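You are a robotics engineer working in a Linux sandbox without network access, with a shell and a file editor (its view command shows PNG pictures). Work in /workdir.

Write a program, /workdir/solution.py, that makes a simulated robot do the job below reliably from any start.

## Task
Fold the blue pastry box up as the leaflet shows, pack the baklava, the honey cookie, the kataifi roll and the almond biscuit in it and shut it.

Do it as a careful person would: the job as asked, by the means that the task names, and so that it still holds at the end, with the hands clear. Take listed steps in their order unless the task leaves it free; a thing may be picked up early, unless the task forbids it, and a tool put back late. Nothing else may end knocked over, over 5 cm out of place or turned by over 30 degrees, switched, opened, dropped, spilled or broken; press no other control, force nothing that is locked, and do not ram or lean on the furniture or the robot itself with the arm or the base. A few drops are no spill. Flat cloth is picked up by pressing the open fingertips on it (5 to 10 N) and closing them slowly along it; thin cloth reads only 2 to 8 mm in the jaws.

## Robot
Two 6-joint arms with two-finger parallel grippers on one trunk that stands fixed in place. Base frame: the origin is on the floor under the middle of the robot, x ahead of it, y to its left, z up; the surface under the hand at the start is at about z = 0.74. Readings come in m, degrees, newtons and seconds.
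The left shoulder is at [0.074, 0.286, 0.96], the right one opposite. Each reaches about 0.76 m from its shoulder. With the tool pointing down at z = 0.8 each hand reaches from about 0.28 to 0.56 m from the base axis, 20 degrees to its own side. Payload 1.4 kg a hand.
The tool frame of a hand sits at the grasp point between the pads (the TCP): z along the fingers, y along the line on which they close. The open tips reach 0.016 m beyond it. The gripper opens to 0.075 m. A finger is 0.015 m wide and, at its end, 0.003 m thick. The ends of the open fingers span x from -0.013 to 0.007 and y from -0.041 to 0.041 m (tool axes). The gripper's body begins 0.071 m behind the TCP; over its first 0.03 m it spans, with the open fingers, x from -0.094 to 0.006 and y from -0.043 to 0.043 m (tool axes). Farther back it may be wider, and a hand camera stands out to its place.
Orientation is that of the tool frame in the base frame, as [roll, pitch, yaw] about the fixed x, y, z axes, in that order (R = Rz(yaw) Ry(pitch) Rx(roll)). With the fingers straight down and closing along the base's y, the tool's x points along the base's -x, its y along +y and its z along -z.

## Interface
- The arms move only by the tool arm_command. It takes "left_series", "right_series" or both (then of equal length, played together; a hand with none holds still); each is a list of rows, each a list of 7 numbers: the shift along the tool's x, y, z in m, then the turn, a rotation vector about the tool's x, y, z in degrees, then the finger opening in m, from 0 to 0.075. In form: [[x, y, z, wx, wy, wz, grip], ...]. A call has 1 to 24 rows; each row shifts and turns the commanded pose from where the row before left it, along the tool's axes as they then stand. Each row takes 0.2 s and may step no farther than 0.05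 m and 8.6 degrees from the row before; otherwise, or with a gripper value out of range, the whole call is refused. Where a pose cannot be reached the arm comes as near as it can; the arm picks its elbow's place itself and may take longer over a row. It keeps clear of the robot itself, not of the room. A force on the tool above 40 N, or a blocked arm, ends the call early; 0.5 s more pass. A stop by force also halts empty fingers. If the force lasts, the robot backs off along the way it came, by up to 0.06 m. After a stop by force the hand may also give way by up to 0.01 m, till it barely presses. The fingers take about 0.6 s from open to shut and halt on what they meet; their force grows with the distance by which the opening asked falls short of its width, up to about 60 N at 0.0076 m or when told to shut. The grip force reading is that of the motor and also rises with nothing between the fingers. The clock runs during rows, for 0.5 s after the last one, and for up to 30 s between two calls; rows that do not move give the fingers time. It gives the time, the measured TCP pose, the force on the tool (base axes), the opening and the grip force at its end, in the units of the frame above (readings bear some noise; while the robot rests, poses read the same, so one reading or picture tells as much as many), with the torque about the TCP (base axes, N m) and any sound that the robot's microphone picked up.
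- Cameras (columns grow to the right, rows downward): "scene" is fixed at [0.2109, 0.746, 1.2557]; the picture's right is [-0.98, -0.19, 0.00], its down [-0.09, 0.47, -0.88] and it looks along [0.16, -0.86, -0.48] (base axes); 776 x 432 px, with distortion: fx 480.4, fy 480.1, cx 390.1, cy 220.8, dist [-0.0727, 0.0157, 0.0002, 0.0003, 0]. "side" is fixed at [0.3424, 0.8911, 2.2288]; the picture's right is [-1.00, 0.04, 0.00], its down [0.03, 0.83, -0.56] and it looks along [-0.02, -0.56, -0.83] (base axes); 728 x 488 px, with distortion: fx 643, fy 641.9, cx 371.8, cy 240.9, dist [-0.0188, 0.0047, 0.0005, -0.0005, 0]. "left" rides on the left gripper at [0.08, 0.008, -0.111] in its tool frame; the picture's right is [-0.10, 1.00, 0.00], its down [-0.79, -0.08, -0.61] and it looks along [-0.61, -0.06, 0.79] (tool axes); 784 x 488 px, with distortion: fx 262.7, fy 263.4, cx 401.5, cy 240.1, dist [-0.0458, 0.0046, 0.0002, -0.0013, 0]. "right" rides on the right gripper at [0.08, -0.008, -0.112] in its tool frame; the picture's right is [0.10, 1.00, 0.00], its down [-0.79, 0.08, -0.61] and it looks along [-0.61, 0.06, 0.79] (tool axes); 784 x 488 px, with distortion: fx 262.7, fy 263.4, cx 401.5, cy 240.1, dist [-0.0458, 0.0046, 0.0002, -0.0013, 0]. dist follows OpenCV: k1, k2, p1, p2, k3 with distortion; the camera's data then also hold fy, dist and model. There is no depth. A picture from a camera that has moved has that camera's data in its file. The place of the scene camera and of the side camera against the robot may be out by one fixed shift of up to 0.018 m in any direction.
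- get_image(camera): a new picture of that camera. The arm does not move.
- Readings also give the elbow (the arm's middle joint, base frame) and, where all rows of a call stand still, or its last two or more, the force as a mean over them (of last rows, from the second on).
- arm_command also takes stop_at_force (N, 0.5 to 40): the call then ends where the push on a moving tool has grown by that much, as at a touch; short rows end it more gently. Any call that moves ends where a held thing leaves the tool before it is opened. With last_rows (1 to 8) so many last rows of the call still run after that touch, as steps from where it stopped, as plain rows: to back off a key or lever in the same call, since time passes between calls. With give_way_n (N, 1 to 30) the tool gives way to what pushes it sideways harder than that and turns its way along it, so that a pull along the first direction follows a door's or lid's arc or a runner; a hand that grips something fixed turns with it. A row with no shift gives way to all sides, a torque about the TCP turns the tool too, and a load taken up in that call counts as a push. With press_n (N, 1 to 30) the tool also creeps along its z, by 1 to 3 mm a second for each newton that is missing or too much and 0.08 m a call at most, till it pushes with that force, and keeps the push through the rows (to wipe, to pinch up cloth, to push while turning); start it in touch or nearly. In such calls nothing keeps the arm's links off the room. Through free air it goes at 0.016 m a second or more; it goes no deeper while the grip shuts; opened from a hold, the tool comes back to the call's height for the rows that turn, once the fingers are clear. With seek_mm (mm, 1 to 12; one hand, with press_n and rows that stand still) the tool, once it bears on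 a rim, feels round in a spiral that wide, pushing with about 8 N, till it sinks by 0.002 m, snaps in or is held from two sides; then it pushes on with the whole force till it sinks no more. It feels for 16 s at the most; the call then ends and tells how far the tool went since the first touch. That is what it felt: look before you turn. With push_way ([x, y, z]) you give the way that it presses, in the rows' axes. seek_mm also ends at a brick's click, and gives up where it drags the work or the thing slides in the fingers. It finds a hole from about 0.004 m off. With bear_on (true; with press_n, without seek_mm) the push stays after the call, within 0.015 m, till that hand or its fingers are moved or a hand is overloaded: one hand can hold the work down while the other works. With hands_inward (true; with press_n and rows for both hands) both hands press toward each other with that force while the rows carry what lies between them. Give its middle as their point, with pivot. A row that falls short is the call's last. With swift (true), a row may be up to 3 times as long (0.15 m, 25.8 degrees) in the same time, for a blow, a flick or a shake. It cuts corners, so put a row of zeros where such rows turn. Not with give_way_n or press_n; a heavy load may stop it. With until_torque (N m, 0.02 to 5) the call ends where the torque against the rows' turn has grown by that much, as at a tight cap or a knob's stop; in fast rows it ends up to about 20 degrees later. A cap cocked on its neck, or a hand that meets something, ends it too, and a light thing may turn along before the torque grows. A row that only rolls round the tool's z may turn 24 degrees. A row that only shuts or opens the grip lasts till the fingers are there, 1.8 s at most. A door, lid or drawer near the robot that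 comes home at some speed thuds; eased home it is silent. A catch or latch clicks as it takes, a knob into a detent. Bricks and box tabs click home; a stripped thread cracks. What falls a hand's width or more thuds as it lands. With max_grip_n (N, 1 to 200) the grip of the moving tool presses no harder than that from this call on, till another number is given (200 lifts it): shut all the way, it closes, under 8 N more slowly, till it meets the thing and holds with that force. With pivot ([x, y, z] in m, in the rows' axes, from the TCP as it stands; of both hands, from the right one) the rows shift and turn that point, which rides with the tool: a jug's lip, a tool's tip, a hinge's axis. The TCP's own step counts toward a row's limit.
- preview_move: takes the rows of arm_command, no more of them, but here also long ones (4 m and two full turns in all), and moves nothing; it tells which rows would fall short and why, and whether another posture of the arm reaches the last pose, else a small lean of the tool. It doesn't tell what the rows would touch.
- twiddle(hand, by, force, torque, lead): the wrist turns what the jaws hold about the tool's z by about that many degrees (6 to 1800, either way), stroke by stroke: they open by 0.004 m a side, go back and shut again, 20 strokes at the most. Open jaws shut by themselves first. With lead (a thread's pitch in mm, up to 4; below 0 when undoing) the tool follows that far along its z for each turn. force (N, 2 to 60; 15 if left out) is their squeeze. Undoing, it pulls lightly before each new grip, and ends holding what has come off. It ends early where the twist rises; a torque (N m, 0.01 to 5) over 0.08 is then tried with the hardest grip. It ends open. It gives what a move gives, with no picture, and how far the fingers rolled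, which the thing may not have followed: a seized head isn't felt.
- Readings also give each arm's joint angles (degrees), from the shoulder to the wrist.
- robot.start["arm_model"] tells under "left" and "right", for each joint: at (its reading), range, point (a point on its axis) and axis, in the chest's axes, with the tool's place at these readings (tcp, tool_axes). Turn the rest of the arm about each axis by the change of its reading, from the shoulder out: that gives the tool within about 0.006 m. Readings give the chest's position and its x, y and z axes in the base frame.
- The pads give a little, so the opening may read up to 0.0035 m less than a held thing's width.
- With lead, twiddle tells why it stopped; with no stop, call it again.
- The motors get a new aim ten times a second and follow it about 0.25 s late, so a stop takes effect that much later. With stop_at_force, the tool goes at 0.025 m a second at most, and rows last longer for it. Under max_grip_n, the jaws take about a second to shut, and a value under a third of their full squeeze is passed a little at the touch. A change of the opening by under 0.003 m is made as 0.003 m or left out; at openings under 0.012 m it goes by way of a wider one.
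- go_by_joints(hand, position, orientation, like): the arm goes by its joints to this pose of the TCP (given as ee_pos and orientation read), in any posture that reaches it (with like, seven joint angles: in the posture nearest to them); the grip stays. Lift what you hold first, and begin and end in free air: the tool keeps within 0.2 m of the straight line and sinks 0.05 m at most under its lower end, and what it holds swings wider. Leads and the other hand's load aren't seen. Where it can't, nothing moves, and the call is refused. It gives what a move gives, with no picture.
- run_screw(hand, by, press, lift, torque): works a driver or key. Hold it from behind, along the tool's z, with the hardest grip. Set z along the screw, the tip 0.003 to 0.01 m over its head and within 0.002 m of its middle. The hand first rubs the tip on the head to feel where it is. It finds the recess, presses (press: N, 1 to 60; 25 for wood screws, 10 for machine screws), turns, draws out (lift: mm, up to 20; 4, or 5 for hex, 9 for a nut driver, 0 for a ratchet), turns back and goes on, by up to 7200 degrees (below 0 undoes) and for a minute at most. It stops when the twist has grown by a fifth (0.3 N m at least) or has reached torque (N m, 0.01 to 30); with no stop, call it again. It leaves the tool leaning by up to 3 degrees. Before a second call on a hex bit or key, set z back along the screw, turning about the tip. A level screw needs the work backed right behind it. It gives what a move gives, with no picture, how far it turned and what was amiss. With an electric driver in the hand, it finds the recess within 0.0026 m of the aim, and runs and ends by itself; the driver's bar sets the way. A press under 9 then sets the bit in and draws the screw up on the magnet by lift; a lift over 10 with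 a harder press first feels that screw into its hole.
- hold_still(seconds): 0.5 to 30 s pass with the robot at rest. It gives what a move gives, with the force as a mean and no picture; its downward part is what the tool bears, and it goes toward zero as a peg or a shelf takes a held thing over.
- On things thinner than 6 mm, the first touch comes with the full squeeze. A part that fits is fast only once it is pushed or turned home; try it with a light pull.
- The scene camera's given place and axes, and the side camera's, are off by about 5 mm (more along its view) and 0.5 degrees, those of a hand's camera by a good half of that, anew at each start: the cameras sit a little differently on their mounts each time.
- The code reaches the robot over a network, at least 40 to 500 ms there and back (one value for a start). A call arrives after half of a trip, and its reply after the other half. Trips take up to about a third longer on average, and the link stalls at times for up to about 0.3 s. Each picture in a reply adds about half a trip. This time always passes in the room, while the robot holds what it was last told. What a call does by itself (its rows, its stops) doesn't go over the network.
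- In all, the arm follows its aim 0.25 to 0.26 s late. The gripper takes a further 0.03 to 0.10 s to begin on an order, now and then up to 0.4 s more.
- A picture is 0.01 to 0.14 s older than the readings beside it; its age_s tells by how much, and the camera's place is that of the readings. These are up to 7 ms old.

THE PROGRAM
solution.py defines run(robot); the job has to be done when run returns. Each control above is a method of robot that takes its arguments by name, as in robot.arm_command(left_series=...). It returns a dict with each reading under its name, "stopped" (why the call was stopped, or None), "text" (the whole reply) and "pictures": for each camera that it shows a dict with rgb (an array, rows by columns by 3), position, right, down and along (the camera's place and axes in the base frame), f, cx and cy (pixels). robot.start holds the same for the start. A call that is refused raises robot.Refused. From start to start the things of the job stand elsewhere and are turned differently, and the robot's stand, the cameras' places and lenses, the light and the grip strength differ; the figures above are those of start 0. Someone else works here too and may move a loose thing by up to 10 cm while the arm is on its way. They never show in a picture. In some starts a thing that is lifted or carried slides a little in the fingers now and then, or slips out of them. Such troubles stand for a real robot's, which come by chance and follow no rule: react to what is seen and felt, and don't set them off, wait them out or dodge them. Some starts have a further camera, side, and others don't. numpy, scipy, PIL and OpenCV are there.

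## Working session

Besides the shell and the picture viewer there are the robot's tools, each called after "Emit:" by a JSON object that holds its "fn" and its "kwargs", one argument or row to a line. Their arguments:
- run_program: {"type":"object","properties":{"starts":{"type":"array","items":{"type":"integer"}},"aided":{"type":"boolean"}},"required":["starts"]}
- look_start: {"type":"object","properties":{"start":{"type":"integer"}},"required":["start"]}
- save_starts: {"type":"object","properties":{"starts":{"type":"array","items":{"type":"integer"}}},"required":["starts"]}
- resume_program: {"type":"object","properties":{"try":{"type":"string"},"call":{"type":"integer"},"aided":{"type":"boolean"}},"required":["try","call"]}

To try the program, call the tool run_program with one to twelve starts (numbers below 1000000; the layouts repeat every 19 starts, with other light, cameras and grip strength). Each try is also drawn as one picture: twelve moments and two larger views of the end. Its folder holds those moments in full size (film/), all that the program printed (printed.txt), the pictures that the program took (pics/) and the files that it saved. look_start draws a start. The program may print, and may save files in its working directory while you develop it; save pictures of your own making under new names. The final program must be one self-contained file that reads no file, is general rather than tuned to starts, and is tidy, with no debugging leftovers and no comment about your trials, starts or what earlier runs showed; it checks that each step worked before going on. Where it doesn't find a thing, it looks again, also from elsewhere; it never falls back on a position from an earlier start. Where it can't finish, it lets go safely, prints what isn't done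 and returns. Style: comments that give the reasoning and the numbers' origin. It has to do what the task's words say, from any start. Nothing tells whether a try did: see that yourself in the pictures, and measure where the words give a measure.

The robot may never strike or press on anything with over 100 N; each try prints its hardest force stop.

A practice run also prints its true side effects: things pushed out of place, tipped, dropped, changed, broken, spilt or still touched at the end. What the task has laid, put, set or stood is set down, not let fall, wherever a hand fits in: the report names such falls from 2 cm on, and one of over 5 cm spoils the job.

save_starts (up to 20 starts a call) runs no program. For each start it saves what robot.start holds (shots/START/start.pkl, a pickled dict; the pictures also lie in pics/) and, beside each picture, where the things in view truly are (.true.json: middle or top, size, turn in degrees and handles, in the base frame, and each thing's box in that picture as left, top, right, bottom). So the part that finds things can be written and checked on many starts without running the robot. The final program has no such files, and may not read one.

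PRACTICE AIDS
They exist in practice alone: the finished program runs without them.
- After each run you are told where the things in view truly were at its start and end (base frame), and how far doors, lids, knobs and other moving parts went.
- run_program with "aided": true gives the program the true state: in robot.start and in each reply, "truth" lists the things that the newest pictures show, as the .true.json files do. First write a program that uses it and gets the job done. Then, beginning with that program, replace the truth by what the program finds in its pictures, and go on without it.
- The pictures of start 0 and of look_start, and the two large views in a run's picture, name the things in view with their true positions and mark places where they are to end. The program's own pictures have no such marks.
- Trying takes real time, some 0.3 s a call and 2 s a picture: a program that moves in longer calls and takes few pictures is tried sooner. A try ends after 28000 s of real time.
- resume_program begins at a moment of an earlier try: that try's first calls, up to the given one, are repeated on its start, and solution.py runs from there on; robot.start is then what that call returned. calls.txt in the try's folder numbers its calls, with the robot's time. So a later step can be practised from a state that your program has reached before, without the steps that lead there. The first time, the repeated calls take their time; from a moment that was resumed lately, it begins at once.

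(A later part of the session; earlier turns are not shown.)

```bash
cd /workdir; cat $(ls -d runs/* | tail -1)/log.txt
```

```text
78 plant r [207 -14  -1] e [ 0 -2 -1] F [ 1 -1  6] w40  ~bw=90 lbe=90 lfe=90 rfe=101 rbe=90
79 pick r [192 -14  28] e [-5 -2 -2] F [4 3 1] w40  ~bw=90 riw=18 rwt=19
80 pick r [169 -15  64] e [ 1 -3 -2] F [ 1  2 -1] w40  box(0.411 -0.049 0.742 y-92 t0) ~bw=90 rwt=26 row=21
81 under r [198 -15   8] e [-2 -3  0] F [1 1 1] w40  ~bw=90 riw=5 rwt=8 row=3
82 curl r [148 -13  71] e [ 2 -1  0] F [ 2 -3  1] w40  box(0.412 -0.049 0.742 y-92 t0) ~bw=90 riw=14 rwt=21 row=42
83 curl r [ 88 -14  65] e [ 3 -2 -2] F [ 3 -3  2] w40  box(0.412 -0.049 0.741 y-92 t0) riw=16 ~bw=90 rwt=26 row=91
85 ease r [167 -13  54] e [-3 -1 -1] F [ 0 -4  1] w40  riw=7 ~bw=90 rwt=11 row=46
86 snap side   ~bw=90
KEEP s2 86
87 stand r [68 -3 70] e [-2  3  5] F [ 2 -3  4] w44  box(0.413 -0.048 0.741 y-92 t0) riw=1 rwt=3 ~bw=91 row=90 rbe=95
88 over r [67 -7 30] e [-2 -1  0] F [ 3 -3  3] w34  rwt=13 ~bw=90 riw=8
89 over r [89 -6 30] e [ 0  0 11] F [ 0 -4 15] w13  rwt=7 ~bw=90
90 click r [99 -6 31] e [ 1  0 13] F [ 1 -5 17] w4  rwt=5 ~bw=90 riw=1 rfe=90 rbe=98
91 snap side   ~bw=90
KEEP s3 91
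```

```bash
cd /workdir/dev && ls -la && cat kin.py core0.py core1.py core2.py
```

```text
total 64692
drwxr-xr-x 2 agent agent     4096 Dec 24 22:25 .
drwxr-xr-x 9 agent agent     4096 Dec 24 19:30 ..
-rw-r--r-- 1 agent agent     2108 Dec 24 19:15 base0.py
-rw-r--r-- 1 agent agent     3004 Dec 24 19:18 base1.py
-rw-r--r-- 1 agent agent    72867 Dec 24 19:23 cal.pkl
-rw-r--r-- 1 agent agent     1625 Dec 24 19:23 cal0.py
-rw-r--r-- 1 agent agent     2886 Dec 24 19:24 cal1.py
-rw-r--r-- 1 agent agent     1451 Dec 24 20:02 carve.py
-rw-r--r-- 1 agent agent     1071 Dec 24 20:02 carve2.py
-rw-r--r-- 1 agent agent     6366 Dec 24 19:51 core0.py
-rw-r--r-- 1 agent agent     5535 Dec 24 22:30 core1.py
-rw-r--r-- 1 agent agent     2656 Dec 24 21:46 core2.py
-rw-r--r-- 1 agent agent     2038 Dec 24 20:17 dry.py
-rw-r--r-- 1 agent agent     3063 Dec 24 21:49 dry2.py
-rw-r--r-- 1 agent agent      785 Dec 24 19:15 e1.py
-rw-r--r-- 1 agent agent     1365 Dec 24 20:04 e10.py
-rw-r--r-- 1 agent agent      426 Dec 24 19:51 e11.py
-rw-r--r-- 1 agent agent      788 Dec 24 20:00 e12.py
-rw-r--r-- 1 agent agent      973 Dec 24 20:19 e13.py
-rw-r--r-- 1 agent agent     1438 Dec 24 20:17 e14.py
-rw-r--r-- 1 agent agent     1482 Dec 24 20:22 e15.py
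-rw-r--r-- 1 agent agent     1521 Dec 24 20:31 e16.py
-rw-r--r-- 1 agent agent     1324 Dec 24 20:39 e17.py
-rw-r--r-- 1 agent agent     2383 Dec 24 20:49 e18.py
-rw-r--r-- 1 agent agent     1915 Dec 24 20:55 e19.py
-rw-r--r-- 1 agent agent      936 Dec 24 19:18 e2.py
-rw-r--r-- 1 agent agent     2474 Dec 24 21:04 e20.py
-rw-r--r-- 1 agent agent     1043 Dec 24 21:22 e21.py
-rw-r--r-- 1 agent agent      155 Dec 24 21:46 e22.py
-rw-r--r-- 1 agent agent     1124 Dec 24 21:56 e23.py
-rw-r--r-- 1 agent agent      123 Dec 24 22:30 e24.py
-rw-r--r-- 1 agent agent     1498 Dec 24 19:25 e3.py
-rw-r--r-- 1 agent agent     1099 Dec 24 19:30 e4.py
-rw-r--r-- 1 agent agent      783 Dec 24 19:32 e5.py
-rw-r--r-- 1 agent agent     1231 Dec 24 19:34 e6.py
-rw-r--r-- 1 agent agent     1522 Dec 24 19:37 e7.py
-rw-r--r-- 1 agent agent     1300 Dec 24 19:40 e8.py
-rw-r--r-- 1 agent agent     1449 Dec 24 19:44 e9.py
-rw-r--r-- 1 agent agent     4116 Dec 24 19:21 fit0.py
-rw-r--r-- 1 agent agent     2996 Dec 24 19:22 fit1.py
-rw-r--r-- 1 agent agent     1349 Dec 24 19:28 fr1.py
-rw-r--r-- 1 agent agent     6132 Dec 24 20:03 geo.py
-rw-r--r-- 1 agent agent      624 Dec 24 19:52 k0.py
-rw-r--r-- 1 agent agent     1770 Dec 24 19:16 kin.py
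-rw-r--r-- 1 agent agent      545 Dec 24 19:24 lag0.py
-rw-r--r-- 1 agent agent 65894528 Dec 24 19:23 mean.npy
-rwxr-xr-x 1 agent agent      163 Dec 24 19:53 mk.sh
-rwxr-xr-x 1 agent agent      219 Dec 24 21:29 mk2.sh
-rw-r--r-- 1 agent agent      731 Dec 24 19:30 mkcal.py
-rw-r--r-- 1 agent agent      896 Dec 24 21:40 o1.py
-rw-r--r-- 1 agent agent     1169 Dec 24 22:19 o2.py
-rw-r--r-- 1 agent agent     1235 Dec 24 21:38 opt.py
-rw-r--r-- 1 agent agent      677 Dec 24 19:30 par18.pkl
-rw-r--r-- 1 agent agent      674 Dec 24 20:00 pics.py
-rw-r--r-- 1 agent agent     9479 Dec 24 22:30 prim.py
-rw-r--r-- 1 agent agent     1184 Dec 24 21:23 pv.py
-rw-r--r-- 1 agent agent      920 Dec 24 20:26 reach.py
-rw-r--r-- 1 agent agent     1479 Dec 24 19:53 run18.py
-rw-r--r-- 1 agent agent      241 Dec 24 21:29 run2.py
-rw-r--r-- 1 agent agent      536 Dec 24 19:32 sheet.py
-rw-r--r-- 1 agent agent      677 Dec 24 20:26 top.py
-rw-r--r-- 1 agent agent     1189 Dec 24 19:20 vis0.py
-rw-r--r-- 1 agent agent      607 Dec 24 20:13 zoom.py
import numpy as np, cv2, pickle, time
from scipy.spatial.transform import Rotation as Rot
np.set_printoptions(precision=4,suppress=True,linewidth=200)
def rodr(w):
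    return cv2.Rodrigues(np.asarray(w,float))[0]
def rvec(R):
    return Rot.from_matrix(R).as_rotvec()
def rot(axis,deg):
    a={'x':[1,0,0],'y':[0,1,0],'z':[0,0,1]}[axis] if isinstance(axis,str) else axis
    return rodr(np.radians(deg)*np.array(a,float)/np.linalg.norm(a))
DOWN=np.diag([-1.,1,-1])
J6=[0,1,3,4,5,6]
class Kin:
    def __init__(s,start,h):
        m=start['arm_model'][h]; c=np.array(start['chest position'])
        s.q0=np.radians(np.array(m['at'])[J6]); s.lim=np.radians(np.array(m['range'])[J6])
        s.pt=np.array(m['point'])[J6]+c; s.ax=np.array(m['axis'])[J6]; s.ax/=np.linalg.norm(s.ax,axis=1)[:,None]
        s.p0=np.array(m['tcp'])+c; u,_,v=np.linalg.svd(np.array(m['tool_axes']).T); s.R0=u@v
    def fk(s,q,full=False):
        R=np.eye(3); t=np.zeros(3); P=[];A=[]
        for i in range(6):
            P.append(R@s.pt[i]+t);A.append(R@s.ax[i])
            Ri=rodr(s.ax[i]*(q[i]-s.q0[i]))
            t=t+R@(s.pt[i]-Ri@s.pt[i]); R=R@Ri
        p=R@s.p0+t
        if full: return p,R@s.R0,np.array(P),np.array(A)
        return p,R@s.R0
    def jac(s,q):
        p,R,P,A=s.fk(q,True)
        return p,R,np.vstack([np.cross(A,p-P).T,A.T])
    def ik(s,p,R,q,it=30):
        q=np.array(q,float)
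        for _ in range(it):
            pc,Rc,J=s.jac(q); e=np.r_[p-pc,0.2*rvec(R@Rc.T)]; J[3:]*=0.2
            if np.linalg.norm(e)<2e-5: break
            dq=np.linalg.solve(J.T@J+1e-5*np.eye(6),J.T@e)
            q=q+dq*min(1,0.4/max(1e-9,abs(dq).max()))
        return q,np.linalg.norm(e)
    def margin(s,q):
        return np.degrees(np.minimum(q-s.lim[:,0],s.lim[:,1]-q))
from kin import *
HANDS=('left','right')
def tool(yaw=0,pitch=0,roll=0):
    return rot('z',yaw)@rot('y',-pitch)@rot('x',roll)@DOWN
PRIOR=np.array([0.03,0.04,0.04,0.06,0.05,0.04]+[0.012]*6+[0.003]*3+[0.005]*3+[0.001,0.001,0.001,0.004,0.004,0.004]+[0.002]*6)
FLEX=np.array([0,0.002,0.0015,0.012,0.013,0.01])
PLAY=np.array([0.003,0.0005,0.0005,0.001,0.001,0.001])
LAG=np.radians([0.22,0.7,0.45,0.45,0.38,0.36])
MOUNT={'left':(np.array([0.08,0.0076,-0.111]),np.array([[-0.0976,0.9952,0],[-0.7868,-0.0772,-0.6123],[-0.6093,-0.0598,0.7906]]).T),
       'right':(np.array([0.08,-0.0076,-0.1119]),np.array([[0.0976,0.9952,0],[-0.7871,0.0772,-0.612],[-0.6091,0.0597,0.7908]]).T)}
class Arm:
    def __init__(s,start,h):
        s.h=h; s.kin=Kin(start,h); s.par=np.zeros(len(PRIOR)); s.dir=np.zeros(6)
    def weight(s,q):
        p,R,P,A=s.kin.fk(q,True)
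        coms=np.array([(P[1]+P[2])/2,(P[2]+P[3])/2,(P[3]+P[4])/2,P[5],p+R@[-0.04,0,-0.1]]); m=np.array([1.24,0.85,0.46,0.35,0.55])*9.81
        tau=np.zeros(6)
        for j in range(1,6):
            r=m[j-1:]@(coms[j-1:]-P[j]); tau[j]=A[j,1]*r[0]-A[j,0]*r[1]
        return tau
    def true_fk(s,q,d=None):
        d=s.dir if d is None else d; x=s.par
        p,R=s.kin.fk(q+x[:6]+(FLEX+x[18:24])*s.weight(q)-(PLAY+x[24:30])*d)
        B=rodr(x[9:12]); o=s.kin.pt[0]
        return o+x[6:9]+B@(p-o),B@R
    def camera(s,p,R):
        t,M=MOUNT[s.h]
        return p+R@(t+s.par[12:15]),R@rodr(s.par[15:18])@M
    def true_ik(s,p,R,q,d=None):
        for _ in range(30):
            pc,Rc=s.true_fk(q,d); J=s.kin.jac(q)[2]; e=np.r_[p-pc,0.2*rvec(R@Rc.T)]; J[3:]*=0.2
            if np.linalg.norm(e)<5e-5: break
            dq=np.linalg.solve(J.T@J+1e-5*np.eye(6),J.T@e)
            q=q+dq*min(1,0.4/max(1e-9,abs(dq).max()))
        return q,np.linalg.norm(e)
TIP=np.array([-0.002,0,0.016])
class Rig:
    def __init__(s,robot):
        s.r=robot; s.last=robot.start; s.log=[]; s.f=open('log.txt','w'); s.truth={}; s.n=0
        st=robot.start if 'arm_model' in robot.start else pickle.load(open('/workdir/shots/0/start.pkl','rb'))
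        s.arm={h:Arm(st,h) for h in HANDS}
        for h,a in s.arm.items():
            a.cmd=s.meas(h); a.q=s.q(h); a.qd=a.q.copy(); a.grip=min(0.075,max(0,s.last[h+'_gripper_width'])); a.lead=np.zeros(6)
    def calibrated(s,par):
        for h,a in s.arm.items():
            a.par=par[h]; a.aim=a.true_fk(a.q)
    def say(s,*a): print(*a,file=s.f,flush=True)
    def meas(s,h):
        return np.array(s.last[h+'_ee_pos']),Rot.from_euler('xyz',s.last[h+'_orientation'],degrees=True).as_matrix()
    def q(s,h):
        q=np.radians(np.array(s.last[h+'_joint angles'])[J6]); p,R,J=s.arm[h].kin.jac(q)
        return q+np.linalg.solve(J[:3].T@J[:3]/1e-4**2+np.eye(6)/6e-4**2,J[:3].T@(np.array(s.last[h+'_ee_pos'])-p)/1e-4**2)
    def pose(s,h): return s.arm[h].true_fk(s.arm[h].q)
    def line(s,h,p,R=None,g=None,at=TIP,step=0.03,turn=6,n=None,start=None):
        a=s.arm[h]; p0,R0,g0=start or (*a.aim,a.grip); R=R0 if R is None else R; g=g0 if g is None else g
        at=np.array(at); a0=p0+R0@at; p=np.array(p,float); rv=rvec(R@R0.T)
        n=n or max(1,int(np.ceil(max(np.linalg.norm(p-a0)/step,np.linalg.norm(p-R@at-p0)/step,np.degrees(np.linalg.norm(rv))/turn))))
        out=[]
        for t in np.arange(1,n+1)/n:
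            Rt=rodr(rv*t)@R0; out.append((a0+(p-a0)*t-Rt@at,Rt,g0+(g-g0)*t))
        return out
    def play(s,paths,comp=1.0,tag='',**kw):
        n=max(len(p) for p in paths.values()); rows={}
        for h,path in paths.items():
            a=s.arm[h]; rows[h]=[]; qd=a.qd; qs=[]
            for p,R,g in path:
                qd,e=a.true_ik(p,R,qd)
                if e>1e-3 or a.kin.margin(qd).min()<1.2:
                    s.say('UNREACHABLE',tag,h,p,np.degrees(qd),e); raise RuntimeError('unreachable '+tag)
                qs.append(qd)
            for (p,R,g),qd in zip(path,qs):
                a.lead=np.clip(a.lead+8*(qd-a.qd),-LAG,LAG); a.qd=qd
                pc,Rc=a.kin.fk(qd+a.lead*comp); p0,R0=a.cmd
                rows[h].append([*map(float,R0.T@(pc-p0)),*map(float,np.degrees(rvec(R0.T@Rc))),float(np.clip(g,0,0.075))]); a.cmd=(pc,Rc)
            a.aim=path[-1][:2]; a.grip=path[-1][2]
            rows[h]+=[[0]*6+[rows[h][-1][6]]]*(n-len(path))
        for i in range(0,n,24):
            s.got(s.r.arm_command(**{h+'_series':r[i:i+24] for h,r in rows.items()},**kw))
            if s.last['stopped'] or 'out of reach' in s.last['text']:
                s.say('STOP',s.last['stopped'],[l for l in s.last['text'].split('\n') if 'reach' in l]); break
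        for h in paths: s.show(h,tag)
    def got(s,r):
        s.last=r; s.n+=1
        s.log.append(('move','',{k:v for k,v in r.items() if k not in('pictures',)},{h:(a.cmd,a.qd,a.lead) for h,a in s.arm.items()}))
        for h,a in s.arm.items():
            q=s.q(h); a.dir=np.clip(a.dir+(q-a.q)/0.004,-1,1); a.q=q
    def go(s,h,p,R=None,g=None,at=TIP,step=0.03,turn=6,n=None,tag='',**kw):
        s.play({h:s.line(h,p,R,g,at,step,turn,n)},tag=tag,**kw)
    def show(s,h,tag=''):
        p,R=s.pose(h); pc,Rc=s.arm[h].aim; b,Rb=getattr(s,'box',(np.zeros(3),np.eye(3)))
        snd=[l for l in s.last['text'].split('\n') if 'sound' in l or 'heard' in l or 'click' in l]
        s.say(s.n,tag,h[0],'tip',np.round(Rb.T@(p+R@TIP-b)*1e3,1),'err',np.round(Rb.T@(p+R@TIP-pc-Rc@TIP)*1e3,1),'F',np.round(Rb.T@s.last[h+'_contact_force']).astype(int),'w',s.last[h+'_gripper_width'],s.angles(),*snd)
    def angles(s,r=None):
        r=r or s.last; out=''
        for t in r.get('truth') or []:
            s.truth[t['name']]=t
            if 'now' in t and abs(t['now'])>0.5 and 'blue' in t['name']: out+=' %s=%.0f'%(''.join(w[0] for w in t['name'].split()[3:]),t['now'])
            if t['name']=='blue pastry box': out+=' box(%.3f %.3f %.3f y%.0f t%.0f)'%(*t['centre'],t['yaw'],t['tilt'])
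        return out
    def snap(s,*cams,tag=''):
        for c in cams:
            r=s.r.get_image(camera=c); s.n+=1
            s.log.append((tag,c,r,s.last,{h:(s.pose(h),a.camera(*s.pose(h)),a.q,a.dir) for h,a in s.arm.items()}))
            s.say(s.n,'snap',c,tag,s.angles(r))
        return r
    def save(s): pickle.dump(s.log,open('log.pkl','wb'))
    def B(s,u,v,z): return s.box[0]+s.box[1]@np.array([u,v,z])
    def T(s,yaw=0,pitch=0,roll=0): return s.box[1]@rot('z',90)@tool(yaw,pitch,roll)
from core0 import *
STIFF=np.array([80,80,80,10,10,10.])
def tip_point(R):
    """lowest point of the finger's end (rounded corners) in the tool's x-z plane"""
    dn=R.T@[0,0,-1.]; e=np.array([dn[0],0,dn[2]]); e/=np.linalg.norm(e)
    return np.array([0.0015+np.clip(e[0]*0.02,-0.003,0.003),0,0.014])+0.002*e
class Stop(RuntimeError): pass
class W:
    """waypoint: finger point p, orientation R, opening g, finger sg (-1,0,1), force F exerted there"""
    def __init__(s,p,R,g,sg=0,F=(0,0,0),off=None):
        s.p=np.array(p,float); s.R=R; s.g=g; s.sg=sg; s.F=np.array(F,float); s.off=None if off is None else np.array(off,float)
    def at(s): return (tip_point(s.R) if s.off is None else s.off)+[0,s.sg*s.g/2,0]
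    def tcp(s): return s.p-s.R@s.at()
    def but(s,**k):
        return W(**{**dict(p=s.p,R=s.R,g=s.g,sg=s.sg,F=s.F,off=s.off),**{a:b for a,b in k.items() if b is not None}})
    def seen_as(s,o):
        w=s.but(sg=o.sg); w.off=o.off; w.p=s.tcp()+s.R@w.at(); return w
def between(a,b,step=0.03,turn=6,n=None,df=4):
    a=a.seen_as(b); rv=rvec(b.R@a.R.T)
    n=n or max(1,int(np.ceil(max(np.linalg.norm(b.p-a.p)/step,np.linalg.norm(b.tcp()-a.tcp())/step,np.degrees(np.linalg.norm(rv))/turn,np.linalg.norm(b.F-a.F)/df)-1e-6)))
    return [b.but(p=a.p+(b.p-a.p)*t,R=rodr(rv*t)@a.R,g=a.g+(b.g-a.g)*t,F=a.F+(b.F-a.F)*t) for t in np.arange(1,n+1)/n]
class Rig1(Rig):
    def calibrated(s,par):
        for h,a in s.arm.items():
            a.par=par[h]; a.w=W(*a.true_fk(a.q),a.grip,off=(0,0,0))
    def path(s,h,ws,**k):
        out=[]; w=s.arm[h].w
        for x in ws: out+=between(w,x,**k); w=x
        return out
    def play(s,paths,comp=1.0,tag='',**kw):
        n=max(len(p) for p in paths.values()); rows={}; qs={}
        for h,path in paths.items():
            a=s.arm[h]; qd=a.qd; qs[h]=[]
            for w in path:
                qd,e=a.true_ik(w.tcp(),w.R,qd)
                if e>1e-3 or a.kin.margin(qd).min()<1.2:
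                    s.say('UNREACHABLE',tag,h,w.p,np.degrees(qd),e); raise RuntimeError('unreachable '+tag)
                qs[h].append(qd)
        cmds={}
        for h,path in paths.items():
            a=s.arm[h]; cmds[h]=[(*a.cmd,a.w.g)]
            for w,qd in zip(path,qs[h]):
                a.lead=np.clip(a.lead+8*(qd-a.qd),-LAG,LAG); a.qd=qd
                J=a.kin.jac(qd)[2]; tau=J.T@np.r_[w.F,np.cross(w.R@w.at(),w.F)]
                cmds[h].append((*a.kin.fk(qd+a.lead*comp+tau*(1/STIFF+FLEX)),w.g))
            a.w=path[-1]; a.cmd=cmds[h][-1][:2]; cmds[h]+=[cmds[h][-1]]*(n-len(path)); rows[h]=[]
        for i in range(n):
            st={h:(c[i][1].T@(c[i+1][0]-c[i][0]),rvec(c[i][1].T@c[i+1][1])) for h,c in cmds.items()}
            m=int(max(max(np.linalg.norm(dp)/0.049,np.linalg.norm(rv)/np.radians(8.5)) for dp,rv in st.values()))+1
            for h,(dp,rv) in st.items():
                g0,g1=cmds[h][i][2],cmds[h][i+1][2]
                rows[h]+=[[*map(float,rodr(-rv*j/m)@dp/m),*map(float,np.degrees(rv/m)),float(np.clip(g0+(g1-g0)*(j+1)/m,0,0.075))] for j in range(m)]
        n=len(rows[h])
        for i in range(0,n,24):
            s.got(s.r.arm_command(**{h+'_series':r[i:i+24] for h,r in rows.items()},**kw))
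            if s.last['stopped'] or 'out of reach' in s.last['text']:
                s.say('STOP',s.last['stopped'],[l for l in s.last['text'].split('\n') if 'reach' in l])
                if not s.last['stopped']: raise RuntimeError('stopped '+tag)
                for h in paths:
                    a=s.arm[h]; a.cmd=s.meas(h); a.qd=a.q.copy(); a.lead*=0; a.w=W(*a.true_fk(a.q),min(0.075,max(0,s.last[h+'_gripper_width'])),off=(0,0,0))
                raise Stop(tag)
        for h in paths: s.show(h,tag)
    def go(s,h,p=None,R=None,g=None,sg=None,F=None,off=None,tag='',step=0.03,turn=6,n=None,**kw):
        w=s.arm[h].w; w=w.seen_as(W(w.p,w.R,w.g,w.sg if sg is None else sg,off=off))
        s.play({h:s.path(h,[w.but(p=p,R=R,g=g,F=None if F is None else s.box[1]@np.array(F,float))],step=step,turn=turn,n=n)},tag=tag,**kw)
    def run(s,h,ws,tag='',step=0.03,turn=6,**kw): s.play({h:s.path(h,ws,step=step,turn=turn)},tag=tag,**kw)
    def show(s,h,tag=''):
        p,R=s.pose(h); w=s.arm[h].w; b,Rb=s.box; x=p+R@w.at()
        snd=[l for l in s.last['text'].split('\n') if 'sound' in l or 'heard' in l or 'click' in l]
        s.say(s.n,tag,h[0],np.round(Rb.T@(x-b)*1e3).astype(int),'e',np.round(Rb.T@(x-w.p)*1e3).astype(int),'F',np.round(Rb.T@s.last[h+'_contact_force']).astype(int),'w%.0f'%(s.last[h+'_gripper_width']*1e3),s.angles(),*snd)
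    def W(s,uvz,ypr,g,sg=0,F=(0,0,0),off=None): return W(s.B(*uvz),s.T(*ypr),g,sg,s.box[1]@np.array(F,float),off)
    def angles(s,r=None):
        r=r or s.last; out=''
        for t in r.get('truth') or []:
            s.truth[t['name']]=t
            if t['name'].endswith('left back ear') and not any(x['name'].endswith('back wall') for x in r['truth']):
                e=s.box[1].T@(np.array(t['centre'])-s.box[0]); out+=' ~bw=%.0f'%np.degrees(np.arctan2(e[2]-0.0008,e[1]-0.0535)-np.arctan(np.sin(np.radians(t['now']))*0.98))
            if 'now' in t and abs(t['now']-s.__dict__.setdefault('shown',{}).get(t['name'],0))>1.5 and 'blue' in t['name']: s.shown[t['name']]=t['now']; out+=' %s=%.0f'%(''.join(w[0] for w in t['name'].split()[3:]),t['now'])
            if t['name']=='blue pastry box':
                k=(*t['centre'],t['yaw'],t['tilt'])
                if k!=getattr(s,'lastbox',0): out+=' box(%.3f %.3f %.3f y%.0f t%.0f)'%k
                s.lastbox=k
        return out
from core1 import *
import os,glob
SIDE={1:'right',-1:'left'}
MIR=np.diag([-1.,1,1]); FLIP=np.diag([1.,-1,1])
def T0(yaw=0,pitch=0,roll=0): return rot('z',90)@tool(yaw,pitch,roll)
def cs(a): return np.cos(np.radians(a)),np.sin(np.radians(a))
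def steps(a,b,d): return np.linspace(a,b,int(abs(b-a)/d+0.999)+1)[1:]
DRY=False
class Rig2(Rig1):
    ang={}
    def way(s,side,uvz,ypr,g=0,sg=0,F=(0,0,0),off=None,n=1,ang=None):
        R=T0(*ypr) if len(np.shape(ypr))==1 else ypr; p=np.array(uvz,float); F=np.array(F,float)
        if side<0: R=MIR@R@FLIP; p=MIR@p; F=MIR@F; sg=-sg
        w=W(s.B(*p),s.box[1]@R,g,sg,s.box[1]@F,off); w.n=n; w.ang=ang; return w
    def path(s,h,ws,step=0.045,turn=8):
        out=[]; w=s.arm[h].w
        for x in ws:
            seg=between(w,x,step,turn)
            if len(seg)<getattr(x,'n',1): seg=between(w,x,n=x.n)
            seg[-1].ang=getattr(x,'ang',None); out+=seg; w=x
        return out
    def move(s,*a,tag='',**kw):
        s.play({SIDE[k]:s.path(SIDE[k],ws) for k,ws in zip(a[::2],a[1::2])},tag=tag,**kw)
    def wait(s,t): s.got(s.r.hold_still(seconds=t))
    def here(s,side,d=(0,0,0),F=(0,0,0),g=None,n=1):
        w=s.arm[SIDE[side]].w; m=MIR if side<0 else np.eye(3)
        w=w.but(p=w.p+s.box[1]@m@np.array(d,float),F=s.box[1]@m@np.array(F,float),g=g); w.n=n; return w
    def keep(s,name):
        s.say('KEEP',name,s.n)
        pickle.dump(({k:v for k,v in s.__dict__.items() if k not in('r','f','log','last','arm')},{h:{k:v for k,v in a.__dict__.items() if k not in('kin','w')}|{'w':a.w.__dict__} for h,a in s.arm.items()}),open('ck_%s.pkl'%name,'wb'))
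    def restore(s,run,name):
        if DRY: print('resume',run,'call',pickle.load(open(glob.glob('/workdir/runs/%s*'%run)[0]+'/ck_%s.pkl'%name,'rb'))[0]['n'])
        D,A=pickle.load(open(glob.glob('/workdir/runs/%s*'%run)[0]+'/ck_%s.pkl'%name,'rb')); s.__dict__.update(D)
        for h,a in A.items():
            w=W.__new__(W); w.__dict__.update(a.pop('w')); s.arm[h].__dict__.update(a); s.arm[h].w=w
def where(d,cam='side'):
    r=d.snap(cam); t=[t for t in r['truth'] if t['name']=='blue pastry box'][0]; a=np.radians(t['yaw']); num=den=0
    for x in r['truth']:
        if 'axis' in x and x['name'].endswith(('outer wall','front wall','back wall')) and 'blue' in x['name']:
            k=x['name'][16:]; r0=np.array({'left outer wall':(-0.1005,0),'right outer wall':(0.1005,0),'front wall':(0,-0.0535),'back wall':(0,0.0535)}[k])
            r0=rot('z',t['yaw'])[:2,:2]@r0; e=np.array(x['pivot'][:2])-t['centre'][:2]-r0; num+=r0[0]*e[1]-r0[1]*e[0]; den+=r0@r0
    d.box=(np.r_[t['centre'][:2],0.74],rot('z',np.degrees(a+num/(den+0.01))))
```

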